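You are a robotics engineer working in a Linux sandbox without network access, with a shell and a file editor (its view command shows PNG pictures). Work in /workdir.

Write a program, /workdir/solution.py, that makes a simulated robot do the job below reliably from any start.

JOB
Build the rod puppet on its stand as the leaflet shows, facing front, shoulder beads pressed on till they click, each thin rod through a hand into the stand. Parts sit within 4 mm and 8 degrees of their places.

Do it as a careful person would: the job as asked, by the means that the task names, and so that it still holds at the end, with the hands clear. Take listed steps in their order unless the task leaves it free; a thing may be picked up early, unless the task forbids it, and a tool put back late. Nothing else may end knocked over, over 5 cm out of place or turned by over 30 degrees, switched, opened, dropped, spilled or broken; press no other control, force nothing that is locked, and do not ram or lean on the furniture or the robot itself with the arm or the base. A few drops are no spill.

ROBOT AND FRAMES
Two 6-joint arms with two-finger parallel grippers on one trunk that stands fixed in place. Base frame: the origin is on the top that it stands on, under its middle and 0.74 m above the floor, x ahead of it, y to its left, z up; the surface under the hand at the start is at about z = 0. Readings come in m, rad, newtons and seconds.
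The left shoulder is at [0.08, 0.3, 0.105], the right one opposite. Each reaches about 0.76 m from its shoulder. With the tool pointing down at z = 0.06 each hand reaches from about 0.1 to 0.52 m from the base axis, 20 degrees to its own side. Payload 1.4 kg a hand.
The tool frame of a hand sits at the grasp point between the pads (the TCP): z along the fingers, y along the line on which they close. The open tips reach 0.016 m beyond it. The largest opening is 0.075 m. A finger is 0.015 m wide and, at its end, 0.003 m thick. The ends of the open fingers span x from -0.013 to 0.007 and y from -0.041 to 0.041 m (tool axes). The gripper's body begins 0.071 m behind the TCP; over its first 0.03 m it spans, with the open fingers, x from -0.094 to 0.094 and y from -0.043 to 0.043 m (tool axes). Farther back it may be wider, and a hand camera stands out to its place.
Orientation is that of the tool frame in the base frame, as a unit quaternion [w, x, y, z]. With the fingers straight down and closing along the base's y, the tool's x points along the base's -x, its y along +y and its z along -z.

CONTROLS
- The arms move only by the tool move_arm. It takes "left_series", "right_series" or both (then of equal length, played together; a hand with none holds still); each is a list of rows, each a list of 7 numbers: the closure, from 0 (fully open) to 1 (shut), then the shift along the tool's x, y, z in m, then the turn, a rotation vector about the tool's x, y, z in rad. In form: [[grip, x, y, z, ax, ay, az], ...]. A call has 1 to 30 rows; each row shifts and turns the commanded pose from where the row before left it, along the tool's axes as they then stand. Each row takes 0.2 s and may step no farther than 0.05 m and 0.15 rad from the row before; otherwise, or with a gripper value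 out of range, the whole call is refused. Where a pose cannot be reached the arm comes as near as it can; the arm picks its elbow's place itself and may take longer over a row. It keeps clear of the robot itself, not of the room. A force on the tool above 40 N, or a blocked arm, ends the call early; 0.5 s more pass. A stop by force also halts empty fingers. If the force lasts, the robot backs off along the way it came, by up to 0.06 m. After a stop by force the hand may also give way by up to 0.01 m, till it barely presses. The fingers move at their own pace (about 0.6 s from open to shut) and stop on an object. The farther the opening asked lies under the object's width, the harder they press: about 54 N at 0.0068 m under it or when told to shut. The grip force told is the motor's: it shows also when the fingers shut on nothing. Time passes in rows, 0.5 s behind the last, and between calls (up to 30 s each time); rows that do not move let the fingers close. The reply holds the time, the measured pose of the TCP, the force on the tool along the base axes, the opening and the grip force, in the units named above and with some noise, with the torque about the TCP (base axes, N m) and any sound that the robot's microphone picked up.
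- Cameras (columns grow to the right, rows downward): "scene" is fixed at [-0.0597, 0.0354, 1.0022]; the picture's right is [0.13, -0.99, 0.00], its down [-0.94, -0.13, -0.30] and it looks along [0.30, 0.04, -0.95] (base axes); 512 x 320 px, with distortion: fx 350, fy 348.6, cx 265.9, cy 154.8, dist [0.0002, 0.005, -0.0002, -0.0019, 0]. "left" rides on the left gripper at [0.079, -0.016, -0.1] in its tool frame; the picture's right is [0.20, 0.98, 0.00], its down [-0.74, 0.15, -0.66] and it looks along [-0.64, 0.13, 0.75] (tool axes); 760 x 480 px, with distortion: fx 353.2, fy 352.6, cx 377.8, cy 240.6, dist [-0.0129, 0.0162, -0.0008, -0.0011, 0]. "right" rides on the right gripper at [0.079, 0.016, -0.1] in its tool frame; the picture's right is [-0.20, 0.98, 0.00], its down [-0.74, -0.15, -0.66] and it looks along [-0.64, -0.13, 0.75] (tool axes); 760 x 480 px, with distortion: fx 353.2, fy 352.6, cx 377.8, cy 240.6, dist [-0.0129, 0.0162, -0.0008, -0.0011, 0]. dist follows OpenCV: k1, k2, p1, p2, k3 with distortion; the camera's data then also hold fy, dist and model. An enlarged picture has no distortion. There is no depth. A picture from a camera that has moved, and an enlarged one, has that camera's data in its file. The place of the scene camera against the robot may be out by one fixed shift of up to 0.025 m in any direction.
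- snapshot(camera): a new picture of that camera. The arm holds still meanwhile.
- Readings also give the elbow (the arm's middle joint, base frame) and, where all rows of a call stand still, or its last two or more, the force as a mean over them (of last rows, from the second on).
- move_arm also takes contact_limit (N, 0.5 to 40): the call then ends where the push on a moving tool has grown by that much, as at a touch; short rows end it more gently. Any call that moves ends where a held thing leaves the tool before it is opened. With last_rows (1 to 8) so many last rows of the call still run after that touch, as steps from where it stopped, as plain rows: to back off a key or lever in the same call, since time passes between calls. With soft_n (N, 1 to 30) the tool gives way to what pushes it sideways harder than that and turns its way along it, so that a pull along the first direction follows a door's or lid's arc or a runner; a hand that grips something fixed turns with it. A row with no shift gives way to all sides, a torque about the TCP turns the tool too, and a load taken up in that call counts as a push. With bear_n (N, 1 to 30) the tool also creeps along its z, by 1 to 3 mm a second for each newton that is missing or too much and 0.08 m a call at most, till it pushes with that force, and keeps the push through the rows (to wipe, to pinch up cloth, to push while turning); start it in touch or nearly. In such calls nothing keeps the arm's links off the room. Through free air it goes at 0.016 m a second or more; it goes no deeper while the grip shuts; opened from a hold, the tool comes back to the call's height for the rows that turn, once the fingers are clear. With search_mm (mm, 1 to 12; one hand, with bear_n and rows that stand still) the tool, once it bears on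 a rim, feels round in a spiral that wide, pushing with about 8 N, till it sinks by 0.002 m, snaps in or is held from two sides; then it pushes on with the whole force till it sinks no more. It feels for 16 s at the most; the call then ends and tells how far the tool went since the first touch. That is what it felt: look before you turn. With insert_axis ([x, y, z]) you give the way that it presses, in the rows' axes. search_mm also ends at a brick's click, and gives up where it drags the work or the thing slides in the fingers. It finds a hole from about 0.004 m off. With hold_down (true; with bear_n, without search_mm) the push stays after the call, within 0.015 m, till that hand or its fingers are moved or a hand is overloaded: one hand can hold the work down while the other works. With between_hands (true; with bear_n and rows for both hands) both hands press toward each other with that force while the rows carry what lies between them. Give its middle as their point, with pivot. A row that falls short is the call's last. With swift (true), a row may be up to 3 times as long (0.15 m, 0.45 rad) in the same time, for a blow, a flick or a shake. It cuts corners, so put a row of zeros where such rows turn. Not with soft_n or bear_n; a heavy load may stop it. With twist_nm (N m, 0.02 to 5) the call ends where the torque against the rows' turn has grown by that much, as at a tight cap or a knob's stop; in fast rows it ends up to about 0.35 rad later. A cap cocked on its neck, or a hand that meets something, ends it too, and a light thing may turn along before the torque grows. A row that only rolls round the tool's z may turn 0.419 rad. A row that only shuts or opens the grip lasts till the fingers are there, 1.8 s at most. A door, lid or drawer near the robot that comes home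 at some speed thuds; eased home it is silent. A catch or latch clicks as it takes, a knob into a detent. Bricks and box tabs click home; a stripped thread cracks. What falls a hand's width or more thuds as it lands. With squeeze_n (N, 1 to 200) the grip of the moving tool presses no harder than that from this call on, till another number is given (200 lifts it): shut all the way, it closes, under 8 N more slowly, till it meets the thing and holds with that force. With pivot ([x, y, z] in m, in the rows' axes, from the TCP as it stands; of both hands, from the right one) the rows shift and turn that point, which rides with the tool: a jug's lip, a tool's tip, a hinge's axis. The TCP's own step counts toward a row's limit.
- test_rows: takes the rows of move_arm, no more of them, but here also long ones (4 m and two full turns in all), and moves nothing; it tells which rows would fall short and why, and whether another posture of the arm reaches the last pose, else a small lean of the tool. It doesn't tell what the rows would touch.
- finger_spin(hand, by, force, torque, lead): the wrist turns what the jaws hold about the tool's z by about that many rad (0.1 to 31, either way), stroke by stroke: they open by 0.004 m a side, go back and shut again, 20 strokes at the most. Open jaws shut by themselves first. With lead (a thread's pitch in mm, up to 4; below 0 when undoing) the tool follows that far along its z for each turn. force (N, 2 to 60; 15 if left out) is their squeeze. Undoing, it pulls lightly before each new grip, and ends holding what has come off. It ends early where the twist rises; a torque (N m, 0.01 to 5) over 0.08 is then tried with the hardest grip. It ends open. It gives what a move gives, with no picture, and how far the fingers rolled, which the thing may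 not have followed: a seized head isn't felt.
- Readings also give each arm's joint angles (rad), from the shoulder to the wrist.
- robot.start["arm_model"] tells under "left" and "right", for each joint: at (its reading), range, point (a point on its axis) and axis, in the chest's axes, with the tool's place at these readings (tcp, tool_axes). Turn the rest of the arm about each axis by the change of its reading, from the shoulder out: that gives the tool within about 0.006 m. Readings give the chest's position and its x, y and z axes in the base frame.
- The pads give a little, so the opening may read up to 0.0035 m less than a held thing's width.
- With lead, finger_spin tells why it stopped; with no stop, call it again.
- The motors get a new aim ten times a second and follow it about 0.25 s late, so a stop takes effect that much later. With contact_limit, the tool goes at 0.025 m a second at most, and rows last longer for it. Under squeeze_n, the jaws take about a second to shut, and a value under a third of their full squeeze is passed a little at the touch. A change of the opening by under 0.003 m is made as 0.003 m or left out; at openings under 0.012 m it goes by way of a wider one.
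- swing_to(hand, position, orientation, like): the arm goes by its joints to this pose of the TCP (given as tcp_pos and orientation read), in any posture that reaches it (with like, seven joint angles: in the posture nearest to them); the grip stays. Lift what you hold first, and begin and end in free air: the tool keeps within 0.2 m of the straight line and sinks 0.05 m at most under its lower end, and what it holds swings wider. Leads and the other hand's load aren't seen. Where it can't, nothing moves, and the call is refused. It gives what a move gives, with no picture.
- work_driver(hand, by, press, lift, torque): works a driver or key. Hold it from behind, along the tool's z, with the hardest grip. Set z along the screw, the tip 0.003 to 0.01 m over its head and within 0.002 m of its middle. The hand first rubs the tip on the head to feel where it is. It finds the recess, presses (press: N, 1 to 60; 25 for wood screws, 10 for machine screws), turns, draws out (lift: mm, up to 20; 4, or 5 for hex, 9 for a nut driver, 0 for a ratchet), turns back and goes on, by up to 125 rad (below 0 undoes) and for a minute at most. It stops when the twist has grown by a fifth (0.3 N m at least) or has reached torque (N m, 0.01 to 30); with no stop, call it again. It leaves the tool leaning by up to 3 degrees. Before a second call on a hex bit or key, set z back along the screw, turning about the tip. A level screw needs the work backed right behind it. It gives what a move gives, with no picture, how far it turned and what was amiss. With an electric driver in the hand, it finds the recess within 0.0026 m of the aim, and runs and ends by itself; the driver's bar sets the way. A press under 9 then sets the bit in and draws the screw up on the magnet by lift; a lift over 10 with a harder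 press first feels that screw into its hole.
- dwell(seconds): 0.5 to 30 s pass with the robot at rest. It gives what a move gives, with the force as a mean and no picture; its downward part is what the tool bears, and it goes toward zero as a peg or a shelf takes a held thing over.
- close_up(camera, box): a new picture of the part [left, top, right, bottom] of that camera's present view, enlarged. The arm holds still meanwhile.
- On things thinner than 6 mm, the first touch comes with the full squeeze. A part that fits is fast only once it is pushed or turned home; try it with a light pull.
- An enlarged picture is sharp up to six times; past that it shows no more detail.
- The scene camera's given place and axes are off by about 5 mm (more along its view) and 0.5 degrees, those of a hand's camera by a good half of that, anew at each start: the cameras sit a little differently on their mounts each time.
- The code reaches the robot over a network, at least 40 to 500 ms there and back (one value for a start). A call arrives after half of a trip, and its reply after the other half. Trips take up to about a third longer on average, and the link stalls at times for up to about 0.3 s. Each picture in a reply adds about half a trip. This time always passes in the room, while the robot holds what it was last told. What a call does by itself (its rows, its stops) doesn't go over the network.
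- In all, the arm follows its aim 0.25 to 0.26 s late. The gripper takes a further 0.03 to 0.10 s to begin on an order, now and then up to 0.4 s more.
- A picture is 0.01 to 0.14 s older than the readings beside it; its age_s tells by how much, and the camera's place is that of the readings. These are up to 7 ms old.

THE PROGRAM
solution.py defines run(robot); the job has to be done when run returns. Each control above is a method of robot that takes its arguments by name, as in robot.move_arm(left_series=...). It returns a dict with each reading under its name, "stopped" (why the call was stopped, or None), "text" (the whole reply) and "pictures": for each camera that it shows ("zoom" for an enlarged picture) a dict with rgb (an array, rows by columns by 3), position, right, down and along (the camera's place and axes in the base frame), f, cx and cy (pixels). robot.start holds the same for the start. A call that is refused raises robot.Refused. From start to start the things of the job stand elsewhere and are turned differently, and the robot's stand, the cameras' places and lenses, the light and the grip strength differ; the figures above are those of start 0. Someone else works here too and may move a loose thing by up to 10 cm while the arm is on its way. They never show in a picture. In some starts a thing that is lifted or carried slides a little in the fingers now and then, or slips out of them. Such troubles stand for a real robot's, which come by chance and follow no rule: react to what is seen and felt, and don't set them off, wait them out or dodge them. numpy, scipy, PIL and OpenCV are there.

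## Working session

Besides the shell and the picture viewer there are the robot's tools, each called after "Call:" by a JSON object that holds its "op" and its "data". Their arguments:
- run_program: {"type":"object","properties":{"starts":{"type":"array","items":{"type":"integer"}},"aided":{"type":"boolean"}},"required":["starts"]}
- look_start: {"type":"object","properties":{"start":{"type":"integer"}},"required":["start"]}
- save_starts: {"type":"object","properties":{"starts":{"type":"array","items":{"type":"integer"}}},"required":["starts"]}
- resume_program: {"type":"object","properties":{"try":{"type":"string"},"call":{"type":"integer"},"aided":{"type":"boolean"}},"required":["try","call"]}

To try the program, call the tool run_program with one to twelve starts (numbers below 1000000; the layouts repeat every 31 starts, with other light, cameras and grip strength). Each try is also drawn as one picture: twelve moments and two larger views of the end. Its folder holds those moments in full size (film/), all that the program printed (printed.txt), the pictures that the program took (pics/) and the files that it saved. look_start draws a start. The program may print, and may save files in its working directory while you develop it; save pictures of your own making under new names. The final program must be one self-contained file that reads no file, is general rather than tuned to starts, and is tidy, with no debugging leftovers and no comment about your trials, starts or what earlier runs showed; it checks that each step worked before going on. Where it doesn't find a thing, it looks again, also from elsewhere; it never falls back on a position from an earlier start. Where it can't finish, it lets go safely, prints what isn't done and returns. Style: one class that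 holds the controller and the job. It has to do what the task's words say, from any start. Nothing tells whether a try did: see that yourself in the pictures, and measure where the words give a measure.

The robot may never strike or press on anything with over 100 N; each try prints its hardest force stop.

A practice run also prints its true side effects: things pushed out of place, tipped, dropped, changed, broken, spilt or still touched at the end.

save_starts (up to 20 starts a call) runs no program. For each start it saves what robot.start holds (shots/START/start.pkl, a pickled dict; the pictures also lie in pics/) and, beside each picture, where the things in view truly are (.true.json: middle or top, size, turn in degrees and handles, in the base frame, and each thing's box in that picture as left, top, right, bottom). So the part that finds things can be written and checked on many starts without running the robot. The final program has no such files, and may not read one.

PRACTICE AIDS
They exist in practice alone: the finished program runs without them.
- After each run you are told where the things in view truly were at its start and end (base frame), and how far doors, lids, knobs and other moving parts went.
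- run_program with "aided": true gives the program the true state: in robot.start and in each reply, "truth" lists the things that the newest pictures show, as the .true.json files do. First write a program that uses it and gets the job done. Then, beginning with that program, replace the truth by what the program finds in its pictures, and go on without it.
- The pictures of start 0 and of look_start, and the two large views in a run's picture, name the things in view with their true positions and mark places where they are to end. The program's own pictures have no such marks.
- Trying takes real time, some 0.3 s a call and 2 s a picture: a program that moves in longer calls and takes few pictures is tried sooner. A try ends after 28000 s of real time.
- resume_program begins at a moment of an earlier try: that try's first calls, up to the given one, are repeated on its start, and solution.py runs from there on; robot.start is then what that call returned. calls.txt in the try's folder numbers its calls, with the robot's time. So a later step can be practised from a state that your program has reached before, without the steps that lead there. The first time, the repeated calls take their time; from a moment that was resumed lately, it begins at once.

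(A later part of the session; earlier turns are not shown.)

```bash
cd /workdir; sed -n 1,380p src/k_job.py
```

```text
# ---------------------------------------------------------------- the job

# High postures of the left arm, close to its base, from which its camera overlooks the table.
LOOKOUTS = np.array([(-0.38, -0.5, 1.7, 1.45, 0, 0), (-0.65, -0.3, 1.7, 1.4, 0.5, 1.8), (-0.7, -0.3, 1.6, 1.45, 0.1, 0.7),
                     (-0.2, -0.5, 1.7, 1.4, 0.3, -1.8), (-0.1, -0.5, 1.7, 1.4, -0.3, -1.9), (-0.4, -0.3, 1.5, 1.4, -0.4, -1.7),
                     (-0.7, -0.3, 1.6, 1.4, -0.3, -1.6)])
FOLDED = np.array([0, -0.6, 1.75, 1.45, 0, 0])
LOOSE_PARTS = ["skirt", "torso", "head", "crown", "sash", "collar", "first bead", "second bead"]
COLUMN = ("main rod", "skirt", "sash", "collar")
DETOUR = 3


class Setback(Exception):
    """A step did not work as it should."""


class NoWay(Setback):
    """An arm cannot get where it should; it has not moved."""


class Missing(Setback):
    """A thing is not where it was taken to be."""

    def __init__(self, thing, trouble):
        super().__init__(f"the {thing.kind} {trouble}")
        self.thing = thing


def turned_to(frame, yaw):
    """A nearly upright frame, spun about its own axis to face this way."""
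    return frame @ upright(0, 0, yaw - yaw_of(frame))


def spiral(count):
    """The count-th of some level offsets that spread out evenly from zero."""
    return np.sqrt(max(count, 0)) * np.array([np.cos(2.4 * count), np.sin(2.4 * count), 0])


def entry_height(name):
    """How far above its seat a part first meets the puppet."""
    return 108 if STEPS[name].kind == "thin rod" else STEPS[name].depth


def plan_of(cost, arm, name, grip, start, spot=None, turn=None):
    """A way to take the named thing: to fit it, to stand it on a spot, or to turn a part with it."""
    return Record(cost=cost, arm=arm, name=name, grip=grip, start=start, spot=spot, turn=turn)


class PuppetBuilder:
    def __init__(self, robot):
        self.robot = robot
        self.things, self.room, self.balance = {}, [Record(shape=MAST, pose=np.eye(4), berth=15)], {}
        self.chart, self.chance = np.zeros(MAP_SIZE, np.float32), np.random.default_rng(0)
        self.stored, self.lifted, self.built = set(HOLDER_OF), set(), []
        self.arms = [Record(side=side, footing=np.eye(4), offsets=np.zeros(6), calibration=np.zeros(18), mount_spread=4,
                            sightings=[], closure=0.0, held=None, hover=0, width=WIDEST, bias=np.zeros(6),
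                            shunned=[], daring=0, attempts=0)
                     for side in SIDES]
        self.clicked = False
        self.take_readings(robot.start)
        for arm in self.arms:
            arm.lens = pinhole(robot.start["pictures"][arm.side])
            arm.mount = arm.given_mount = invert(arm.tool) @ arm.lens.pose
            arm.command, arm.lookouts = arm.joints, LOOKOUTS * np.where([1, 0, 0, 0, 1, 1], SIDES[arm.side], 1)
            arm.rest = arm.lookouts[0]
            arm.turret = Record(shape=TURRET, pose=shift(arm_base(arm.side) * [1, 1, 0]))
        self.scene = self.view_of("scene", robot.start["pictures"]["scene"])
        self.scene.error = 0.5

    # ------------------------------------------------------------ moving

    def take_readings(self, reply):
        for arm in self.arms:
            w, x, y, z = reply[arm.side + "_orientation"]
            tool = pose(Rotation.from_quat([x, y, z, w]).as_matrix(), 1000 * np.array(reply[arm.side + "_tcp_pos"]))
            arm.joints, arm.opening = solve_joints(arm.side, tool), 1000 * reply[arm.side + "_opening"]
            self.correct(arm, np.zeros(3))
        self.clicked |= any(sound in reply["text"].partition("heard:")[2] for sound in ("snap", "click"))
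        return reply

    def other(self, arm):
        return self.arms[arm is self.arms[0]]

    def play(self, arm, postures, slack=0.12):
        """Commands the postures in turn, each in as few rows as will do."""
        path = np.array([arm.command, *postures])
        tools = link_frames(arm.side, path)[3]
        steps = np.array([to_step(invert(a) @ b) for a, b in zip(tools, tools[1:])])
        splits = 1 + np.maximum(length(steps[:, :3]) / 48, length(steps[:, 3:]) / 0.145).astype(int)
        path = [joints for a, b, count in zip(path, path[1:], splits) for joints in np.linspace(a, b, count + 1)[1:]]
        for first in range(0, len(path), 30):
            part = np.array([arm.command, *path[first:first + 30]])
            tools = link_frames(arm.side, part)[3]
            rows = [[arm.closure, *(to_step(invert(a) @ b) / [1000, 1000, 1000, 1, 1, 1]).tolist()]
                    for a, b in zip(tools, tools[1:])]
            reply = self.take_readings(self.robot.move_arm(**{arm.side + "_series": rows}))
            arm.command = part[-1]
            if reply["stopped"] or "out of reach" in reply["text"] or np.abs(arm.command - arm.joints).max() > slack:
                arm.command = arm.joints
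                arm.shunned.append(arm.joints)
                raise Setback(f"the {arm.side} arm was stopped")

    def regain(self, arm, q):
        """Commands a posture close by outright. The rows build on the last command, which may have strayed."""
        tool, sign = link_frames(arm.side, q)[3], SIDES[arm.side]
        x, y, z, w = Rotation.from_matrix(tool[:3, :3]).as_quat()
        like = np.array([-sign * q[0], q[1], 0, q[2], q[3], sign * q[4] + np.pi / 2, -sign * q[5]])
        with contextlib.suppress(self.robot.Refused):
            self.take_readings(self.robot.swing_to(hand=arm.side, position=(tool[:3, 3] / 1000).tolist(),
                                                   orientation=[w, x, y, z], like=like.tolist()))
            arm.command, arm.bias = q, np.zeros(6)

    def sweep(self, arm, corners, stride=45):
        """Moves by the joints through the postures, easing in and out."""
        corners = np.array([arm.command, *corners])
        far = np.r_[0, np.cumsum(length(np.diff(corners, axis=0) * np.maximum(JOINT_LEVER, 330)))]
        count = int(np.ceil(far[-1] / stride)) + 4
        paces = np.minimum(np.minimum(np.arange(count) + 1, count - np.arange(count)) / 4, 1)
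        self.play(arm, [[np.interp(there, far, angles) for angles in corners.T]
                        for there in np.cumsum([*paces, 0]) / paces.sum() * far[-1]])

    def glide(self, arm, tool, pace=5.0, learning=0.3):
        """Moves the tool on a straight line, leading each joint by the lag that its friction causes."""
        start, step = arm.joints, to_step(invert(arm.tool) @ tool)
        shares = np.linspace(0, 1, 2 + int(max(length(step[:3]), 150 * length(step[3:])) / pace))
        path = joints_for(arm, np.array([arm.tool @ from_step(step * share) for share in shares]))
        if joint_room(path).min() < min(-0.02, joint_room(start) - 0.005):
            raise NoWay(f"the {arm.side} arm does not reach that far")
        change = path[-1] - start
        path += np.outer(shares, sparing_change(arm, change, arm.grip[:3, 3] if arm.held else PAD) - change)
        lag, friction = joint_lags(arm, path[-1])
        speeds = np.diff(path, axis=0) * (np.ptp(path, axis=0) > 0.001)
        leads = lag + np.sign(speeds) * friction
        commands = path[1:] + leads + 0.19 * np.clip(speeds, -0.02, 0.02)
        self.play(arm, [start + (lag + 3 * leads[0]) / 4, *commands, commands[-1]])
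        arm.bias = arm.bias + learning * np.clip(path[-1] - arm.joints, -0.008, 0.008) * (speeds[-1] != 0)

    def around(self, *left_out):
        return self.room + [thing for thing in self.things.values() if all(thing is not other for other in left_out)]

    def obstacles(self, arm, *left_out):
        other = self.other(arm)
        return self.around(arm.held, *left_out) + [other.turret] + arm_things(other, other.joints, other.opening)

    def travel(self, arm, goal, also=()):
        """Takes an arm to a posture by a way that keeps clear of everything."""
        things = self.obstacles(arm) + list(also)
        load = apply(arm.grip, thing_balls(arm.held)) if arm.held else ()

        def gap_of(joints, enough):
            return arm_clearance(arm, joints, arm.opening, things, enough, load)

        way = find_way(arm.joints, goal, gap_of, 28) or find_way(arm.joints, goal, gap_of, 13)
        if not way:
            raise NoWay(f"the {arm.side} arm finds no clear way")
        self.regain(arm, arm.joints + joint_lags(arm, arm.joints)[0] - arm.bias)
        (lag, friction), arm.hover = joint_lags(arm, goal), 0
        self.sweep(arm, [*way[:-1], goal + lag + friction * np.tanh((goal - [arm.joints, *way][-2]) / 0.02)])
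        arm.hover = arm.tool[2, 3]

    def withdraw(self, arm):
        """Draws a hand straight up to the height from which it went down."""
        low = arm.tool
        for rise in np.arange(arm.hover - low[2, 3], 5, -25)[::-1]:
            self.glide(arm, shift(rise * UP) @ low, learning=0)

    def park_both(self):
        """Takes both arms to their places of rest, whichever can go first."""
        for arm in self.arms + self.arms[:1]:
            with contextlib.suppress(NoWay):
                if np.abs(arm.joints - arm.rest).max() > 0.05:
                    self.travel(arm, arm.rest)

    def open_to(self, arm, opening):
        arm.closure = float(np.clip(1 - opening / WIDEST, 0, 1))
        self.play(arm, [arm.joints + joint_lags(arm, arm.joints)[0]] * 3)

    # ------------------------------------------------------------ seeing

    def view_of(self, camera, picture):
        view = pinhole(picture)
        view.camera, view.postures = camera, [(arm.joints, arm.opening) for arm in self.arms]
        view.balance = self.balance[camera] if camera in self.balance else table_colour([view])
        return view

    def add_robot(self, view):
        """Notes in a view what the robot itself hides."""
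        view.robot = self.room[:1]
        for arm, posture in zip(self.arms, view.postures):
            view.robot += arm_things(arm, *posture)
            if arm.side == view.camera:
                view.robot[-1].pose = view.pose @ invert(arm.mount)
        grid = pixel_grid(view, 8)
        hidden = hit_things(view.robot, view.pose[:3, 3], sight_lines(view, grid).reshape(-1, 3))[2] >= 0
        view.unhidden = 1 - hidden.reshape(grid.shape[:2]).astype(np.float32)
        return view

    def locate(self, arm, view):
        """Places a hand camera's view by the table's grain where that shows, else by the arm's joints."""
        view.pose = tool_at(arm, view.joints) @ arm.mount
        view.located = locate_view(view, self.chart, (8, 3) if len(arm.sightings) > 6 else (70, 10, 3))
        view.error = 0.3 if view.located else 1.2
        if view.located:
            view.sighting = Record(**{**vars(view), "rgb": None})
            arm.sightings.append(view.sighting)
            calibrate(arm)
            self.trim(arm, view)

    def trim(self, arm, view):
        """Takes out what is left of the tool's error near a located view, as far as that view can be trusted."""
        tool = invert(arm.mount)[:3, 3]
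        slopes = view.pose[:3, :3] @ np.c_[np.eye(3), np.cross(np.eye(3), tool).T]
        trust = np.linalg.inv(np.eye(3) + slopes @ view.doubt @ slopes.T / 0.4 ** 2)
        self.correct(arm, trust @ (apply(view.pose, tool) - tool_at(arm, view.joints)[:3, 3]))

    def correct(self, arm, error):
        """Notes that an arm, with its load, lies this far from where it was taken to be."""
        arm.footing = shift(error) @ arm.footing
        arm.tool = tool_at(arm, arm.joints)
        if arm.held:
            arm.held.pose = arm.tool @ arm.grip

    def snapshot(self, arm):
        view = self.view_of(arm.side, self.robot.snapshot(camera=arm.side)["pictures"][arm.side])
        view.joints = arm.joints
        self.locate(arm, view)
        return self.add_robot(view)

    def enlarge(self, view, pixel, zoom):
        half = np.array(view.size) / zoom / 2
        pixel = np.clip(pixel, half, view.size - half)
        reply = self.robot.close_up(camera=view.camera, box=[int(round(v)) for v in (*(pixel - half), *(pixel + half))])
        part = self.view_of(view.camera, reply["pictures"]["zoom"])
        part.pose, part.error = view.pose, view.error
        return self.add_robot(part)

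    def scan_table(self):
        """Enlarged views of the scene camera that together cover the table before the robot."""
        self.scene.rgb = self.robot.snapshot(camera="scene")["pictures"]["scene"]["rgb"]
        zoom = np.clip(1.2 * length(self.scene.pose[:3, 3] - (300, 0, 0)) / self.scene.f, 2, 6)
        grid = pixel_grid(self.scene, 2)
        near = (np.abs(on_level(self.scene, grid)[..., :2] - TABLE_MIDDLE) < TABLE_REACH).all(-1)
        pixels = grid[ndimage.binary_opening(near & (likeness(self.scene, grid, TABLE) > 0.3))]
        tile = 0.96 * np.array(self.scene.size) / zoom
        tiles, counts = np.unique((pixels - pixels.min(0)) // tile, axis=0, return_counts=True)
        return [self.enlarge(self.scene, pixels.min(0) + (index + 0.5) * tile, zoom)
                for index in tiles[counts * 4 > 0.06 * tile.prod()]]

    def level_scene(self):
        """Corrects the scene camera's tilt and height, so that the hands' views agree best with its map."""
        given = self.scene.pose
        sightings = [(s, s.pose, on_level(s, s.pixels), project(self.scene, s.places))
                     for arm in self.arms for s in arm.sightings]

        def errors(change):
            tilt = rotation([change[0] / 1000, change[1] / 1000, 0])
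            self.scene.pose, gaps = pose(tilt @ given[:3, :3], given[:3, 3] + change[2] * UP), [change / 10]
            for sighting, first, places, pixels in sightings:
                sighting.places = on_level(self.scene, pixels)
                sighting.pose = shift((sighting.places - places).mean(0)) @ first
                gaps.append(np.arcsinh(solve_view(sighting, sighting.pose, 30).ravel() / 0.4))
            return np.concatenate(gaps + [calibrate(arm) for arm in self.arms if arm.sightings])

        change = np.zeros(3)
        for _ in range(2):
            gaps = errors(change)
            change -= np.linalg.lstsq(np.array([errors(change + step) - gaps for step in 2 * np.eye(3)]).T / 2, gaps)[0]
        errors(change)

    def survey(self):
        """Raises both arms, maps the table and calibrates the arms against that map. Gives the views."""
        for arm in self.arms:
            self.sweep(arm, [arm.joints - [0, 0.6, 0, 0, 0, 0]])
            self.regain(arm, arm.joints)
            self.sweep(arm, arm.lookouts[:1])
        tiles, views = self.scan_table(), []
        self.balance["scene"] = table_colour(tiles)
        for tile in tiles:
            tile.balance = self.balance["scene"]
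            extend_map(self.chart, tile, 0.3)
        for arm in self.arms:
            seen = []
            for lookout in np.roll(arm.lookouts, -1, 0):
                self.sweep(arm, [lookout])
                seen.append(self.snapshot(arm))
            self.balance[arm.side] = table_colour(seen)
            mount = find_fingertips(seen, arm.given_mount, arm.opening)
            if mount is not None:
                arm.given_mount, arm.mount_spread = mount, 0.1
            views += [(arm, view) for view in seen]
        self.level_scene()
        self.chart[:] = 0
        for tile in tiles:
            tile.pose = self.scene.pose
            extend_map(self.chart, tile, 0.3)
        views.sort(key=lambda entry: -len(entry[1].pixels) * entry[1].located)
        for arm, view in 2 * views:
            view.balance = self.balance[arm.side]
            if view.located:
                arm.sightings = [s for s in arm.sightings if s is not view.sighting]
            self.locate(arm, view)
            if view.located:
                extend_map(self.chart, view, 0.6)
        if min(len(arm.sightings) for arm in self.arms) < 3:
            raise Setback("a hand's camera does not find its place on the table")
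        return [self.add_robot(view) for view in tiles + [view for _, view in views]]

    def outlook(self, camera, postures, point, reach):
        """What an enlarged picture of a point's surroundings would be like, with the arms in these postures."""
        robot = [part for arm, joints in zip(self.arms, postures) for part in arm_things(arm, joints, arm.opening)]
        view = Record(**{**vars(self.scene), "robot": robot})
        for arm, joints in zip(self.arms, postures):
            if arm.side == camera:
                vars(view).update(vars(arm.lens), camera=camera, error=1.2, pose=tool_at(arm, joints) @ arm.mount)
        zoom = np.clip(view.size[1] / (2 * reach) * length(point - view.pose[:3, 3]) / view.f, 1.5, 6)
        half = np.array(view.size) / zoom / 2
        pixel = np.clip(project(view, point), half, view.size - half)
        return Record(**{**vars(view), "f": view.f * zoom, "centre": (view.centre - pixel + half) * zoom,
                         "order": (view, pixel, zoom)})

    def observe(self, spots, reach, wanted, scouts, also=()):
        """Enlarged views that show some spots (thing, point, radius) well enough. The scouts may move to get them."""
        others, views, known = self.around(), [], np.zeros((len(spots), 3, 3))
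        point = np.mean([at for _, at, _ in spots], 0)

        def option(camera, joints=None):
            postures = [joints if arm.side == camera and joints is not None else arm.joints for arm in self.arms]
            view = self.outlook(camera, postures, point, reach)
            gain = np.array([edge_knowledge(thing, view, others, at, radius) for thing, at, radius in spots])
            return Record(camera=camera, joints=joints, order=view.order, gain=gain)

        def take(choice):
            views.append(self.enlarge(*choice.order))
            known[:] += choice.gain

        for choice in sorted(map(option, [*SIDES, "scene"]), key=lambda choice: vagueness(choice.gain)):
            if vagueness(known) > 0.6 * wanted and vagueness(known + choice.gain) < 0.88 * vagueness(known):
                take(choice)
        for _ in range(2):
            if vagueness(known) < wanted:
                break
            choices = []
            for arm in scouts:
                postures = viewpoints(arm, point, self.obstacles(arm) + list(also), 0.7, self.chance)
                choices += [(arm, option(arm.side, joints)) for joints in postures[:120:2 * len(scouts)]]
            choices.sort(key=lambda entry: vagueness(known + entry[1].gain) + 0.01 * length(entry[1].joints - entry[0].joints))
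            for arm, choice in choices[:4]:
                with contextlib.suppress(NoWay):
                    self.travel(arm, choice.joints)
                    take(option(arm.side))
                    break
        return views

    # ------------------------------------------------------------ finding

    def free_room(self, places):
        """How far places on the table lie from everything known, and from the border of the working area."""
        points = np.c_[np.reshape(places, (-1, 2)), np.full(len(places), 10)]
        things = self.around() + [arm.turret for arm in self.arms]
        gaps = np.min([gap_to_shape(thing.shape, apply(invert(thing.pose), points)) for thing in things], 0)
        if "stand" not in self.things:
            return np.minimum(gaps, 350 - length(points[:, :2] - TABLE_MIDDLE))
        local = apply(invert(self.things["stand"].pose), points)[:, :2]
        return np.minimum(gaps, np.minimum(local - WORK_LOW, WORK_HIGH - local).min(1))

    def find(self, name, views):
        """Looks for a thing in the views and notes it. Gives the likeliest fit, good enough or not.

        A part that has been lifted may have fallen over, or back into its holder."""
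        kind, others, best = STEPS[name].kind if name in STEPS else name, self.around(), None
        enough, places = 0.22 if name in STEPS else 0.4, []
        if HOLDER_OF.get(name) in self.things:
            places.append(self.slot_of(name))
        for rest in [np.eye(4)] * (name not in HOLDER_OF) + (ways_of_lying(kind) if name in self.lifted else []):
            frames = likely_poses(kind, rest, views, TABLE_MIDDLE, TABLE_REACH, 60)
            rooms = self.free_room([apply(frame, SHAPES[kind].middle)[:2] for frame in frames])
            places += [frame for frame, room in zip(frames, rooms) if room > 5][:4 if name in STEPS else 10]
        for frame in places:
            trial = try_pose(kind, frame, views, others, self.stored)
            best = trial if not best or trial.merit > best.merit else best
```

```bash
cd /workdir; sed -n 381,730p src/k_job.py
```

```text
            if best.merit > enough + (0.3 if name in self.lifted else 0.12):
                break
        if best and best.merit > enough:
            self.things[name], parts = best, contents(best, self.stored)
            self.things.update(parts)
            fit(list(parts.values()), best_views(views, middle_of(best), 6), self.around())
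            if name in HOLDER_OF and is_upright(best.pose):
                self.stored.add(name)
        return best

    def lay_out_room(self, views):
        """Finds the stand, notes what is fixed around it, and picks a place of rest for each arm."""
        for arm in self.arms:
            arm.turret.pose = arm.footing @ arm.turret.pose
        self.seek(["stand"], views)
        stand = self.things["stand"].pose
        self.room += [Record(shape=shape([], [solid]), pose=stand) for solid in SURROUNDINGS]
        self.room.append(thing_at("leaflet", stand @ shift(LEAFLET_FOOT)))
        for arm in self.arms:
            postures = FOLDED + np.outer(np.linspace(-1.3, 1.3, 27), np.eye(6)[0])
            far = np.minimum(length(tool_at(arm, postures)[:, :2, 3] - stand[:2, 3]), 280)
            gaps = arm_clearance(arm, postures, WIDEST, self.room, 50)
            arm.rest = postures[np.argmax(far + 10 * gaps - 60 * np.abs(postures[:, 0] - 0.7 * SIDES[arm.side]))]

    def explore(self, views, hunches):
        """New views, from high up, of the places of the hunches, or else of what the views so far show least."""
        points = np.array(list(itertools.product(range(0, 660, 30), range(-690, 700, 30), [10])), float)
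        near = np.min([length(points - arm_base(side)) for side in SIDES], 0) < 560
        points = np.array(hunches) if hunches else points[near & (self.free_room(points[:, :2]) > 10)]
        others = self.around()

        def shown(view):
            lines = points - view.pose[:3, 3]
            free = hit_things(others + view.robot, view.pose[:3, 3], unit(lines))[0] > length(lines)
            return free * inside(view, project(view, points), 15) * np.minimum(view.f / length(lines), 1.2) ** 2

        need = np.exp(-sum(map(shown, views), np.zeros(len(points))))
        tallest = 70 if "main rod" in self.things else 180
        unknown = [Record(shape=shape([], [box((130, 900), (-900, 900), (0, tallest), GREY)]), pose=np.eye(4))]
        choices = []
        for point in self.chance.choice(points, 6, p=need / need.sum()):
            arm = self.arms[int(point[1] < 0)]
            for joints in viewpoints(arm, point, self.obstacles(arm) + unknown, 3, self.chance)[:60:3]:
                view = self.outlook(arm.side, [joints if a is arm else a.joints for a in self.arms], point, 100).order[0]
                choices.append((need @ shown(view), arm, joints))
        for _, arm, joints in sorted(choices, key=lambda choice: -choice[0])[:5]:
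            with contextlib.suppress(NoWay):
                self.travel(arm, joints, unknown)
                view = self.snapshot(arm)
                if view.located:
                    extend_map(self.chart, view, 0.6)
                return [view] + [self.enlarge(view, project(view, hunch), 2) for hunch in hunches]
        return []

    def seek(self, names, views):
        """Finds the things, looking closer and from elsewhere for as long as some are missing."""
        checked = []
        for turn in range(14):
            fits = {name: self.find(name, views) for name in names}
            names = [name for name in names if name not in self.things]
            if not names:
                return
            hunches = [middle_of(fits[name]) for name in names if fits[name] and fits[name].merit > 0.08]
            hunches = [hunch for hunch in hunches if turn % 3 < 2 and sum(length(hunch - c) < 20 for c in checked) < 2]
            checked += hunches[:1]
            views += self.explore(views, hunches[:1])
        raise Setback("not found: " + ", ".join(names))

    def face_torso(self, views):
        """Settles which side of the torso is its front."""
        torso = self.things["torso"]
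        mark = chest_mark(torso, views, self.around())
        for _ in range(4):
            if abs(mark) > 1.2:
                break
            arm = self.arms[int(torso.pose[1, 3] < 0)]
            postures = viewpoints(arm, middle_of(torso), self.obstacles(arm), 1, self.chance)
            lines = (tool_at(arm, postures) @ arm.mount)[:, :3, 3] - middle_of(torso)
            self.travel(arm, postures[np.argmax(np.minimum(np.abs(unit(lines) @ torso.pose[:3, 0]), 0.8))])
            view = self.snapshot(arm)
            view = self.enlarge(view, project(view, middle_of(torso)), 2.5)
            align(view, [torso], self.around())
            mark += chest_mark(torso, [view], self.around())
        if mark < 0:
            torso.pose = torso.pose @ upright(0, 0, np.pi)

    def forget(self, thing):
        """Strikes a thing from what is known. A holder and the parts in it go together."""
        names = {name for name, known in self.things.items() if known is thing}
        for holder, parts in HOLDERS.items():
            group = {holder} | self.stored & set(parts)
            names |= group if names & group else set()
        self.things = {name: known for name, known in self.things.items() if name not in names}
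        self.built = [name for name in self.built if name not in names]

    def look_in_seat(self, name):
        """Sees whether a part that has left the fingers has ended up on the puppet."""
        self.things[name] = thing_at(STEPS[name].kind, self.seat_of(name))
        self.built.append(name)
        try:
            self.check_seat(name)
        except Missing as missing:
            self.forget(missing.thing)

    def take_stock(self):
        """Looks whether the loose things are still where they were, and finds those that are not."""
        scene = self.add_robot(self.view_of("scene", self.robot.snapshot(camera="scene")["pictures"]["scene"]))
        scene.pose, scene.error = self.scene.pose, self.scene.error
        names = [name for name in [*HOLDERS, *LOOSE_PARTS, *ROD_HOLES, *POSTS] if name not in [*self.stored, *self.built]]
        for thing in [self.things[name] for name in names if name in self.things]:
            if bare_share(thing, scene, self.around()) > 0.5:
                view, others = self.enlarge(scene, project(scene, middle_of(thing)), 3.5), self.around(thing)
                if bare_share(thing, view, others) > 0.5 and try_pose(thing.kind, thing.pose, [view], others).merit < 0.15:
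                    self.forget(thing)
        missing = [name for name in names if name not in self.things]
        if missing:
            views = self.scan_table() + [self.snapshot(arm) for arm in self.arms]
            for name in missing:
                self.find(name, views)
                if name in self.lifted and name not in self.things:
                    self.look_in_seat(name)
            self.seek([name for name in missing if name not in self.things], views)
            if "torso" in missing and "torso" not in self.built:
                self.face_torso(views)
            self.park_both()

    # ------------------------------------------------------------ planning

    def slot_of(self, name):
        """The pose in which its holder bears a part."""
        return self.things[HOLDER_OF[name]].pose @ shift(HOLDERS[HOLDER_OF[name]][name])

    def seat_of(self, name):
        """The pose in which a part sits when it is home. Until the collar is on, the arms go by the torso's heading."""
        step, stand = STEPS[name], self.things["stand"].pose
        frame, yaw = self.things[step.parent].pose @ shift(step.seat), yaw_of(stand)
        if name in HAND_HOLES:
            facing = stand if "collar" in self.built else turned_to(stand, yaw_of(frame))
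            x, y, _ = apply(facing, HAND_HOLES[name]) - frame[:3, 3]
            yaw = np.arctan2(y, x) - np.arctan2(HAND_RING[1] * np.sign(step.seat[1]), HAND_RING[0])
        return turned_to(frame, yaw)

    def fitting_strokes(self, arm, name, grips, stride=15):
        """For each grip: the cost of fitting a part with it, the part's yaw, and how far above its seat to let go."""
        step, seat, others = STEPS[name], self.seat_of(name), self.obstacles(arm, self.things[name])
        turns = [0] if step.kind in ROUND else np.arange(-45 + stride, 106 - stride, stride) if name in POSTS else np.arange(-180, 180, stride)
        turns = np.radians(turns) * (np.sign(step.seat[1]) or 1)
        drops = np.array([0, 3, 6, 10, 16, 24] if step.depth > 80 else [0])
        options = [best_strokes(arm, step.kind, [seat @ upright(0, 0, turn, drop) for turn in turns], grips,
                                entry_height(name) + HOVER - drop, others) for drop in drops]
        extra = np.add.outer(0.4 * drops, 2.5 * (turns != 0) + 0.5 * np.abs(turns))
        costs = np.concatenate([option.costs for option in options]) + extra.reshape(-1, 1) + grips.cost
        poses = np.concatenate([option.poses for option in options])[costs.argmin(0), np.arange(len(grips))]
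        return Record(costs=costs.min(0), drops=drops[costs.argmin(0) // len(turns)], yaws=list(map(yaw_of, poses)))

    def table_strokes(self, arm, thing, frames, grips):
        return best_strokes(arm, thing.kind, frames, grips, approach_height(thing.kind), self.obstacles(arm, thing))

    def free_spots(self, thing):
        """Poses in which a thing could stand freely on the table, mostly within the reach of both arms."""
        places = self.chance.uniform((120, -450), (520, 450), (600, 2))
        spans = np.array([length(places - arm_base(side)[:2]) for side in SIDES])
        merit = np.minimum(self.free_room(places), 90) - 0.2 * np.maximum(spans.max(0) - 400, 0)
        merit[(self.free_room(places) < 50) | (spans.min(0) < 170)] = -np.inf
        spots = [thing.pose[:2, 3]] if thing.pose[2, 3] < 3 else []
        while len(spots) < 12 and np.isfinite(merit.max()):
            spots.append(places[merit.argmax()])
            merit[length(places - spots[-1]) < 60] = -np.inf
        yaws = [0] if thing.kind in ROUND else np.radians(np.arange(0, 360, 30))
        return np.array([upright(*spot, yaw) for spot in spots for yaw in yaws])

    def plan(self, name):
        """How to take a part for fitting or, where that would be awkward, how to make it easier first."""
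        thing, grips, plans = self.things[name], grips_of(STEPS[name].kind), []
        takes = [self.table_strokes(arm, thing, [thing.pose], grips) for arm in self.arms]
        fits = [2 * self.fitting_strokes(arm, name, grips).costs for arm in self.arms]
        for arm, take, costs in zip(self.arms, takes, fits):
            k = np.argmin(take.costs[0] + costs)
            plans.append(plan_of(take.costs[0, k] + costs[k], arm, name, grips[k], take.poses[0, k]))

        def costs_from(frames):
            options = [(arm, np.argsort(costs)[:40 if name in POSTS else 12], costs) for arm, costs in zip(self.arms, fits)]
            return DETOUR + np.min([(self.table_strokes(arm, thing, frames, grips[good]).costs + costs[good]).min(1)
                                    for arm, good, costs in options], 0)

        def costs_with_torso_at(frames):
            heading, costs = yaw_of(self.things["torso"].pose), []
            for frame in frames:
                self.note_heading("torso", yaw_of(frame))
                costs.append(np.min([take.costs[0] + 2 * self.fitting_strokes(arm, name, grips).costs
                                     for arm, take in zip(self.arms, takes)]))
            self.note_heading("torso", heading)
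            return DETOUR + np.array(costs)

        least = min(plan.cost for plan in plans)
        if least > np.min(fits) + 3 + DETOUR:
            if name in LOOSE_PARTS:
                plans += self.moving_plans(name, takes, costs_from)
            elif name in POSTS and name in self.stored:
                plans += self.turning_plans(name, thing.pose, (np.pi, -np.pi), costs_from)
        if least > 6 + DETOUR and STEPS[name].parent == "torso":
            plans += self.turning_plans("torso", self.things["torso"].pose, (1.1, -1.1), costs_with_torso_at)
        return self.cheapest(plans, f"no arm can take the {name}")

    def moving_plans(self, name, takes, onward):
        """Plans to stand a part elsewhere on the table, given the strokes that take it and the onward costs of its poses."""
        thing, grips, plans = self.things[name], grips_of(STEPS[name].kind), []
        spots = self.free_spots(thing)
        rest = onward(spots)
        spots, rest = spots[np.argsort(rest)[:24]], np.sort(rest)[:24]
        for arm, take in zip(self.arms, takes):
            good = np.argsort(take.costs[0] + grips.cost)[:8 if thing.kind in ROUND else 60]
            put = self.table_strokes(arm, thing, spots, grips[good])
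            costs = take.costs[0, good] + grips.cost[good] + put.costs + rest[:, None]
            m, k = np.unravel_index(costs.argmin(), costs.shape)
            plans.append(plan_of(costs[m, k], arm, name, grips[good[k]], take.poses[0, good[k]], spot=put.poses[m, k]))
        return plans

    def turning_plans(self, name, seat, ways_round, onward):
        """Plans to turn a part on its seat, by a bead if it bears one, as far as pays given the onward costs of its poses."""
        part, plans = self.things[name], []
        beads = [n for n in self.built if STEPS[n].kind == "bead" and STEPS[n].parent == name]
        for whole in ways_round:
            turns = np.linspace(0, whole, 2 + int(abs(whole) / 0.3))
            moves = np.array([seat @ upright(0, 0, turn) @ invert(part.pose) for turn in turns])
            rest = onward(moves @ part.pose)
            for arm, handle in itertools.product(self.arms, beads or [name]):
                thing = self.things[handle]
                grips, rise = grips_of(thing.kind, lifting=False), approach_height(thing.kind) + (part.pose - seat)[2, 3]
                strokes = best_strokes(arm, thing.kind, moves @ thing.pose, grips, rise, self.obstacles(arm, thing))
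                costs = (np.maximum.accumulate(strokes.costs) + grips.cost + rest[:, None])[1:]
                m, k = np.unravel_index(costs.argmin(), costs.shape)
                start = invert(moves[0]) @ strokes.poses[0, k]
                turn = Record(name=name, path=moves[1:m + 2] @ start, heading=yaw_of(part.pose) + turns[m + 1])
                plans.append(plan_of(costs[m, k], arm, handle, grips[k], start, turn=turn))
        return plans

    def plan_turn(self, name):
        """How to take a fitted part so as to right it and turn it towards its proper heading."""
        part, seat = self.things[name], self.seat_of(name)
        angle = 0 if part.kind in ROUND else yaw_of(invert(part.pose) @ seat)
        ways_round = [angle, angle - 2 * np.pi * np.sign(angle)][:1 + (abs(angle) > 2.4)]

        def onward(frames):
            left = np.abs([yaw_of(invert(frame) @ seat) for frame in frames]) * (part.kind not in ROUND)
            return 4 * left + 3 * (left > 0.01)

        plans = self.turning_plans(name, turned_to(seat, yaw_of(part.pose)), ways_round, onward)
        return self.cheapest(plans, f"no arm can turn the {name}")

    def cheapest(self, plans, trouble):
        """The best of the plans. Where none will do, later plans may leave smaller margins."""
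        plan = min(plans, key=lambda plan: plan.cost)
        if np.isinf(plan.cost):
            for arm in self.arms:
                arm.daring = min(arm.daring + 4, 8)
            raise Setback(trouble)
        return plan

    # ------------------------------------------------------------ handling

    def inspect(self, arm, thing, spot, slide):
        """Sees, with the hand's own camera, exactly where a thing is that has a spot below the hand."""
        point, others, trials = apply(thing.pose, spot), self.around(thing), []
        view = self.snapshot(arm)
        views = [self.enlarge(view, project(view, point), 1.8)]
        about, tip = invert(thing.pose) @ shift(point), 0.05 if thing.pose[2, 3] < 3 else 0.7
        for wider in (1, 2.5):
            shifts = wider * np.hypot((slide, slide, 0), view.error)
            seen = thing_at(thing.kind, thing.pose, doubt_of(shifts, (tip, tip, 2 + slide * wider), about))
            fit([seen], views, others)
            seen.merit = seen.support * colour_match(seen, views, others) - 0.02 * (wider - 1)
            trials.append(seen)
            if seen.merit > 0.5:
                break
        seen = max(trials, key=lambda trial: trial.merit)
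        if seen.merit < 0.15:
            raise Missing(thing, "is not where it was")
        error = (point - apply(seen.pose, spot)) * UP
        thing.pose = shift(error) @ seen.pose
        self.correct(arm, error)

    def pick(self, plan):
        """Closes a hand on a part."""
        thing, arm, tool = self.things[plan.name], plan.arm, plan.grip.tool
        thing.pose, pads = plan.start, apply(tool, PAD)
        arm.width = plan.grip.width
        self.open_to(arm, opening_for(arm.width))
        self.travel(arm, joints_for(arm, shift(approach_height(thing.kind) * UP) @ thing.pose @ tool))
        self.inspect(arm, thing, pads, 2.5)
        self.glide(arm, shift(0.7 * approach_height(thing.kind) * UP) @ thing.pose @ tool, 8)
        self.glide(arm, shift(8 * UP) @ thing.pose @ tool, 8)
        self.inspect(arm, thing, pads, 1)
        for allowed in (1.1, 1.1, 2, 2.5, 3):
            self.glide(arm, thing.pose @ tool, 3)
            if length((arm.tool - thing.pose @ tool)[:3, 3]) < allowed:
                break
        else:
            arm.shunned.append(arm.joints)
            raise Setback(f"the {arm.side} hand does not get to the {plan.name}")
        self.open_to(arm, 0)
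        if not max(arm.width - 7, 2) < arm.opening < arm.width + 5:
            raise Missing(thing, "is not between the fingers")
        grip = invert(arm.tool) @ thing.pose @ shift(pads)
        squared = swing(grip[:3, 2], grip[:3, 2] * [1, 0, 1]) @ grip[:3, :3]
        arm.held, arm.attempts = thing, 0
        arm.grip = arm.first_grip = pose(squared, grip[:3, 3] * [1, 0, 1]) @ shift(-pads)

    def lift(self, arm):
        low = arm.tool
        for rise in (12, 24, approach_height(arm.held.kind)):
            self.glide(arm, shift(rise * UP) @ low, learning=0)
        self.check_grip(arm)

    def check_grip(self, arm):
        if arm.opening < max(arm.width - 12, 2):
            thing, arm.held = arm.held, None
            raise Missing(thing, "has slipped out of the fingers")

    def fit_held(self, arm, views, slide, partners=()):
        """Fits the held thing, and those it is to meet, to the views, allowing that it has slid in the fingers."""
        thing, movers, pads = arm.held, [*partners, arm.held], invert(arm.grip) @ shift(PAD)
        thing.pose = arm.tool @ pose(arm.first_grip[:3, :3], PAD) @ shift(-pads[:3, 3])
        priors, results, shown = [(mover.pose, mover.doubt) for mover in movers], [], 1
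        for slip, swivel, price in ((0, 1.5, 0), (3, 6, 0.05), (8, 15, 0.1)):
            for mover, prior in zip(movers, priors):
                mover.pose, mover.doubt = prior
            thing.doubt = (doubt_of((slide + slip, slide, slide + slip), (0.7, swivel, 0.7), pads)
                           + doubt_of(0, (0, 0, 3 + swivel)))
            fit(movers, views, self.around())
            shown = max(shown, thing.shown)
            thing.support *= min(1.4 * thing.shown / shown, 1)
            results.append((thing.support - price, slip, [dict(vars(mover)) for mover in movers]))
            if results[-1][0] > (0.45 if slip else 0.75):
                break
        _, slid, states = max(results, key=lambda result: result[0])
        for mover, state in zip(movers, states):
            vars(mover).update(state)
        if thing.support < 0.2:
            raise Setback(f"the {thing.kind} is not seen in the hand")
        if slid:
            arm.first_grip = invert(arm.tool) @ thing.pose

    def look_at_load(self, arm):
        self.check_grip(arm)
        outlook = self.outlook(arm.side, [a.joints for a in self.arms], apply(arm.tool, PAD) - 15 * UP, 60)
        self.fit_held(arm, [self.enlarge(*outlook.order)], 1.5)
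        arm.grip = invert(arm.tool) @ arm.held.pose

    def carry(self, arm, frame, height, pace=5.0, learning=0.3):
```

```bash
cd /workdir; sed -n 731,1071p src/k_job.py
```

```text
        """Moves the held thing to a height on a frame's axis. Gives where its foot then is in that frame."""
        self.glide(arm, frame @ shift(height * UP) @ invert(arm.grip), pace, learning)
        self.check_grip(arm)
        return apply(invert(frame), arm.held.pose[:3, 3])

    def let_go(self, arm, rise):
        arm.held, low = None, arm.tool
        self.open_to(arm, opening_for(arm.width))
        self.glide(arm, shift(min(rise, 15) * UP) @ low)
        self.glide(arm, shift(rise * UP) @ low, 10)

    def stand_down(self, arm, spot):
        """Stands the held thing on the table."""
        thing, height = arm.held, approach_height(arm.held.kind)
        self.travel(arm, joints_for(arm, shift(height * UP) @ spot @ invert(arm.grip)))
        self.snapshot(arm)
        self.look_at_load(arm)
        self.carry(arm, spot, 6, 8)
        self.carry(arm, spot, -2, 2.5, 0)
        thing.pose = upright(*thing.pose[:2, 3], yaw_of(thing.pose))
        self.let_go(arm, height)
        self.inspect(arm, thing, thing.shape.middle, 2.5)

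    def put_back(self, arm):
        """Puts the held part into its holder or, if it has none, stands it on the table."""
        thing, grips = arm.held, present_grips(arm)
        name = next(name for name, known in self.things.items() if known is thing)
        strokes = self.table_strokes(arm, thing, self.slot_of(name) @ SPINS if name in HOLDER_OF else self.free_spots(thing), grips)
        options = [Record(cost=cost, spot=spot) for cost, spot in zip((strokes.costs + grips.cost).flat, strokes.poses.reshape(-1, 4, 4))]
        spot = self.cheapest(options, f"the {name} cannot be put back").spot
        if name not in HOLDER_OF:
            return self.stand_down(arm, spot)
        holder, depth = HOLDER_OF[name], 12 if name in POSTS else 20
        self.travel(arm, joints_for(arm, shift((depth + HOVER) * UP) @ spot @ invert(arm.grip)))
        self.lower(arm, self.engage(arm, holder, HOLDERS[holder][name] + depth * UP, yaw_of(spot), depth), depth)
        thing.pose = spot
        self.stored.add(name)
        self.let_go(arm, depth + HOVER)

    def note_heading(self, name, yaw):
        """Notes that a part sits in its place with this heading; what it bears has turned with it."""
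        thing = self.things[name]
        change, thing.pose = yaw - yaw_of(thing.pose), turned_to(self.seat_of(name), yaw)
        for child in self.built:
            if STEPS[child].parent == name:
                self.note_heading(child, yaw_of(self.things[child].pose) + change)

    def try_fitted(self, name, views, frame, doubt):
        """A part of the puppet as the views show it near a pose, with its merit."""
        riders = [self.things[n] for n in self.built if STEPS[n].parent == name == "torso"]
        seen = thing_at("beaded torso" if len(riders) == 4 else STEPS[name].kind, frame, doubt)
        others = self.around(self.things[name], *riders)
        fit([seen], views, others)
        seen.merit = seen.support * colour_match(seen, views, others)
        return seen

    def line_up(self, name, views):
        """Shifts the views to suit the stand or a fitted part. Sees how far that part, and what bears it, has turned."""
        thing = self.things[name]
        if name in POSTS:
            self.line_up("torso", views)
        if name in STEPS and thing.kind not in ROUND:
            for view in views:
                align(view, [self.things[n] for n in self.built if n in (*COLUMN, STEPS[name].parent)], self.around())
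            seen = self.try_fitted(name, views, thing.pose, doubt_of((1, 1, 0.5), (1, 1, 10)))
            if seen.support > 0.3 and seen.doubt[5, 5] < 0.04 ** 2:
                self.note_heading(name, yaw_of(seen.pose))
        for view in views:
            align(view, [thing], self.around())

    def measure(self, arm, name, mouth, depth, wanted):
        """Sees the held thing against the mouth (a point of the named thing) that it is to enter. Gives the frame there."""
        parent, thing = self.things[name], arm.held
        path = joints_for(arm, np.array([shift(-down * UP) @ arm.tool for down in np.linspace(0, depth + HOVER, 4)]))
        swept = [part for joints in path[joint_room(path) > -0.5] for part in arm_things(arm, joints, WIDEST)]
        spots = [(parent, apply(parent.pose, mouth), 18), (thing, thing.pose[:3, 3], foot_radius(thing.kind) + 16)]
        views = self.observe(spots, 55, wanted, [self.other(arm)], swept)
        self.line_up(name, views)
        known = parent.pose
        try:
            parent.doubt = doubt_of(0.3, 0.1) if name == "stand" else doubt_of((1, 1, 0.4), (0.7, 0.7, 3), shift(mouth))
            self.fit_held(arm, views, 3, [parent])
            seen = parent.pose @ shift(mouth)
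        finally:
            parent.pose = known
        if parent.support < 0.2:
            raise Setback(f"the {name} is not seen")
        frame = pose(seen[:3, :3], apply(known, mouth))
        thing.pose, pads = frame @ invert(seen) @ thing.pose, apply(invert(arm.grip), PAD)
        error = apply(thing.pose, pads) - apply(arm.tool, PAD)
        arm.grip = invert(shift(error) @ arm.tool) @ thing.pose
        self.correct(arm, error)
        return frame

    def engage(self, arm, name, mouth, yaw, depth):
        """Brings the held thing's foot a little way into, or onto, the named thing's mouth. Gives the frame there."""
        misses = 0
        for _ in range(12):
            frame = turned_to(self.measure(arm, name, mouth, depth, 0.62 * 0.8 ** misses), yaw)
            foot = apply(invert(frame), arm.held.pose[:3, 3])
            if foot[2] < -3.7 and length(foot[:2]) < 1.5:
                return frame
            if not 2 < foot[2] < 12 or length(foot[:2]) > 5:
                if foot[2] < 2:
                    self.glide(arm, shift((6 - foot[2]) * UP) @ arm.tool)
                self.carry(arm, frame, 8)
                continue
            frame = frame @ shift(0.7 * spiral(misses - 1))
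            for _ in range(4):
                foot = self.carry(arm, frame, 3, 2.5)
                if length(foot[:2]) < 0.7 and foot[2] < 6:
                    break
            if self.enter(arm, frame, foot[2]):
                return frame
            misses += 1
            self.carry(arm, frame, 7, learning=0)
        raise Setback(f"the {arm.held.kind} does not go onto the {name}")

    def enter(self, arm, frame, height):
        """Lowers the held thing in short steps, which press only lightly. Tells whether it got past the mouth."""
        stalls = 0
        while height > -3.7 and stalls < 2:
            before, height = height, self.carry(arm, frame, min(height - 3.5, -2), 2, 0)[2]
            stalls += before - height < 1.2
        return height <= -3.7

    def lower(self, arm, frame, depth):
        """Slides the held thing down a frame's axis, trying other slants where it sticks. Gives the depth reached."""
        reached, slant, stalls = apply(invert(frame), arm.held.pose[:3, 3])[2], np.eye(4), 0
        while reached > 1 - depth and stalls < 3 + abs(depth) // 15:
            before, aim = reached, max(reached - 14, -depth - 2)
            reached = aim + self.carry(arm, frame @ shift(aim * UP) @ slant, 0, 5, 0)[2]
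            if before - reached > 0.3 * (before - aim):
                continue
            if reached < 3.5 - depth:
                break
            stalls += 1
            slant = pose(rotation(0.02 * spiral(stalls - 1)))
            self.carry(arm, frame @ shift((reached + 3) * UP) @ slant, 0, 5, 0)
        return -reached

    def press(self, arm, frame, depth):
        """Presses the held bead down, harder and harder, until it clicks. Tells whether it did.

        The push slants a little towards the main rod, so that the puppet does not lean away from it."""
        inward = unit((self.things["stand"].pose - frame)[:3, 3] * [1, 1, 0])
        home = joints_for(arm, shift(inward) @ frame @ shift(-depth * UP) @ invert(arm.grip))
        if joint_room(home) < -0.02:
            raise NoWay(f"the {arm.side} arm does not reach that far")
        lean = (0.1 * inward - UP) @ point_slopes(arm, home, arm.grip[:3, 3])[:3] / STIFFNESS
        self.clicked, start = False, home + joint_lags(arm, home)[0]
        with contextlib.suppress(Setback):
            for force in range(4, 37, 4):
                self.play(arm, np.linspace(arm.command, start + force * lean, 3)[1:], slack=1)
                if self.clicked or length(apply(invert(frame), arm.held.pose[:3, 3])[:2]) > 5 + 0.35 * force:
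                    break
        with contextlib.suppress(Setback):
            self.play(arm, np.linspace(arm.command, start, 6)[1:])
        return self.clicked

    def thread(self, arm, name, yaw):
        """Passes the held thin rod through the puppet's hand, and leads both to just above the hole in the stand."""
        step = STEPS[name]
        ring = HAND_RING * [1, np.sign(step.seat[1]), 1]
        self.lower(arm, self.engage(arm, step.above, ring, yaw, entry_height(name)), 18)
        foot = apply(invert(self.measure(arm, step.above, ring, entry_height(name), 1.5)), arm.held.pose[:3, 3])
        if foot[2] > -8 or length(foot[:2]) > 6:
            raise Setback(f"the {name} has not gone through the hand")
        self.lower(arm, turned_to(self.seat_of(name), yaw), -step.depth - 11)
        self.note_heading(step.above, yaw_of(self.seat_of(step.above)))

    def mount(self, arm, name):
        """Puts the held part in its place on the puppet."""
        step = STEPS[name]
        self.look_at_load(arm)
        stroke = self.fitting_strokes(arm, name, present_grips(arm), 3)
        options = [Record(cost=cost, yaw=yaw, drop=drop) for cost, yaw, drop in zip(stroke.costs, stroke.yaws, stroke.drops)]
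        best = self.cheapest(options, f"the {name} cannot be fitted as it is held")
        yaw, drop = best.yaw, best.drop
        above = turned_to(self.seat_of(name), yaw) @ shift((entry_height(name) + HOVER) * UP)
        self.travel(arm, joints_for(arm, above @ invert(arm.grip)))
        self.check_grip(arm)
        if step.kind == "thin rod":
            self.thread(arm, name, yaw)
        mouth = step.seat + step.depth * UP
        for _ in range(3):
            frame = self.engage(arm, step.parent, mouth, yaw, step.depth)
            if self.press(arm, frame, step.depth) if step.kind == "bead" else self.lower(arm, frame, step.depth - drop) > 8:
                break
        else:
            raise Setback(f"the {name} does not go home")
        self.note_heading(name, yaw_of(arm.held.pose))
        self.built.append(name)
        self.let_go(arm, step.depth - drop + HOVER)

    def check_seat(self, name):
        """Sees how a fitted part sits, and notes that: its heading, and whether it leans or has stuck on its way."""
        step, thing = STEPS[name], self.things[name]
        thing.pose = seat = turned_to(self.seat_of(name), yaw_of(thing.pose))
        slim = step.kind == "thin rod"
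        point, reach = apply(seat, 110 * UP) if slim else middle_of(thing), max(0.6 * height_of(step.kind), 55)
        for wanted in (0.8, 0.4, 0.2):
            views = self.observe([(part, point, 0.8 * reach) for part in (thing, self.things[step.above])], reach, wanted, self.arms)
            for view in views:
                align(view, [self.things[n] for n in ("stand", *self.built)], self.around())
            self.line_up(step.above, views)
            best = None
            for height in np.arange(0, step.depth + 4, 6):
                trial = self.try_fitted(name, views, seat @ shift(height * UP), doubt_of((0.7, 0.7, 2), (1 + slim, 1 + slim, 10)))
                trial.merit -= 0.08 * (height > 0)
                best = trial if not best or trial.merit > best.merit else best
                if best.merit > 0.45:
                    break
            height = (best.pose - seat)[2, 3]
            if best.merit > 0.2 and (height < 3 or wanted < 0.8):
                self.note_heading(name, yaw_of(best.pose))
                if slim:
                    thing.pose = pose(swing(UP, apply(best.pose, 115 * UP) - seat[:3, 3]), seat[:3, 3])
                thing.pose = thing.pose @ shift(height * (height >= 3 and step.kind != "bead") * UP)
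                return
        raise Missing(thing, "does not sit in its place")

    def turn(self, plan, height=0):
        """Leads a part along its plan's path, this high above it, then down onto its seat, and lets go."""
        arm, turn = plan.arm, plan.turn
        self.pick(plan)
        path = shift(apply(arm.held.pose - plan.start, apply(plan.grip.tool, PAD))) @ turn.path
        for frame in [*path, path[-1]]:
            self.carry(arm, frame, height + 0.5, 5)
        if height > 2:
            self.lower(arm, path[-1] @ shift(height * UP), height)
        if turn.name in self.built:
            self.note_heading(turn.name, turn.heading)
        self.let_go(arm, approach_height(arm.held.kind) + height)

    def settle(self, name):
        """Turns, rights and lowers a fitted part until it sits as it should. Tells whether that was needed."""
        thing = self.things[name]
        for attempt in range(6):
            self.check_seat(name)
            off = invert(self.seat_of(name)) @ thing.pose
            turned = 0 if thing.kind in ROUND else abs(yaw_of(off)) / (0.2 if name in POSTS else 0.06)
            if max(turned, length(off[:2, 2]) / 0.024) < 1 + 0.2 * attempt and off[2, 3] < 3 + attempt:
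                return attempt > 0
            self.park_both()
            self.turn(self.plan_turn(name), off[2, 3])
        raise Setback(f"the {name} does not sit as it should")

    def fetch(self, name):
        """Takes a part up or, if no arm could then fit it, does something that makes this easier."""
        self.park_both()
        self.take_stock()
        if name in self.built:
            return
        plan = self.plan(name)
        if plan.turn:
            return self.turn(plan)
        self.pick(plan)
        self.stored.discard(name)
        self.lifted.add(name)
        self.lift(plan.arm)
        if plan.spot is not None:
            self.stand_down(plan.arm, plan.spot)

    def add_part(self, name):
        """Does whatever a part still needs in order to sit in its place."""
        for _ in range(6):
            if name in self.built:
                return self.settle(name)
            if not any(arm.held for arm in self.arms):
                self.fetch(name)
            for arm in self.arms:
                arm.attempts += 1
                if arm.held and arm.attempts % 4:
                    self.mount(arm, name)
                elif arm.held:
                    arm.shunned.append(arm.joints)
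                    self.put_back(arm)
        raise Setback(f"no arm gets hold of the {name} in a way that suits")

    def recover(self, setback):
        """Gets the hands clear after a setback. A loose part stays in the hand that holds it."""
        if isinstance(setback, Missing):
            self.forget(setback.thing)
        for arm in self.arms:
            with contextlib.suppress(Setback):
                if any(arm.held is self.things.get(name, False) for name in [*self.built, *self.stored]):
                    arm.held = None
                if not arm.held and arm.closure == 1:
                    self.open_to(arm, opening_for(arm.width))
                if joint_room(arm.joints) < -0.3:
                    self.regain(arm, arm.rest)
                self.withdraw(arm)

    def persist(self, action, *arguments):
        """Takes up an action again after each setback, a few times."""
        for _ in range(11):
            try:
                return action(*arguments)
            except Setback as setback:
                self.recover(setback)
        return action(*arguments)

    def look_around(self):
        views = self.survey()
        self.lay_out_room(views)
        self.seek([*HOLDERS, *LOOSE_PARTS], views)
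        self.face_torso(views)

    def build(self):
        for name in STEPS:
            for arm in self.arms:
                arm.daring = 0
            if name in ("collar", "first thin rod"):
                self.persist(self.settle, "torso")
            if name not in self.built:
                self.persist(self.add_part, name)
        for _ in range(3):
            if not any([self.persist(self.add_part, name) for name in ("first thin rod", "second thin rod", "head", "crown")]):
                break

    def clear_hands(self):
        """Puts back whatever a hand still holds, and takes both hands away from the work."""
        for arm in self.arms:
            if arm.held:
                self.put_back(arm)
        self.park_both()

    def run(self):
        try:
            self.look_around()
            self.build()
        except Setback as setback:
            print(f"Not finished: {setback}. Not fitted:", ", ".join(n for n in STEPS if n not in self.built) or "nothing")
            self.recover(setback)
        with contextlib.suppress(Setback):
            self.persist(self.clear_hands)


def run(robot):
    PuppetBuilder(robot).run()
```

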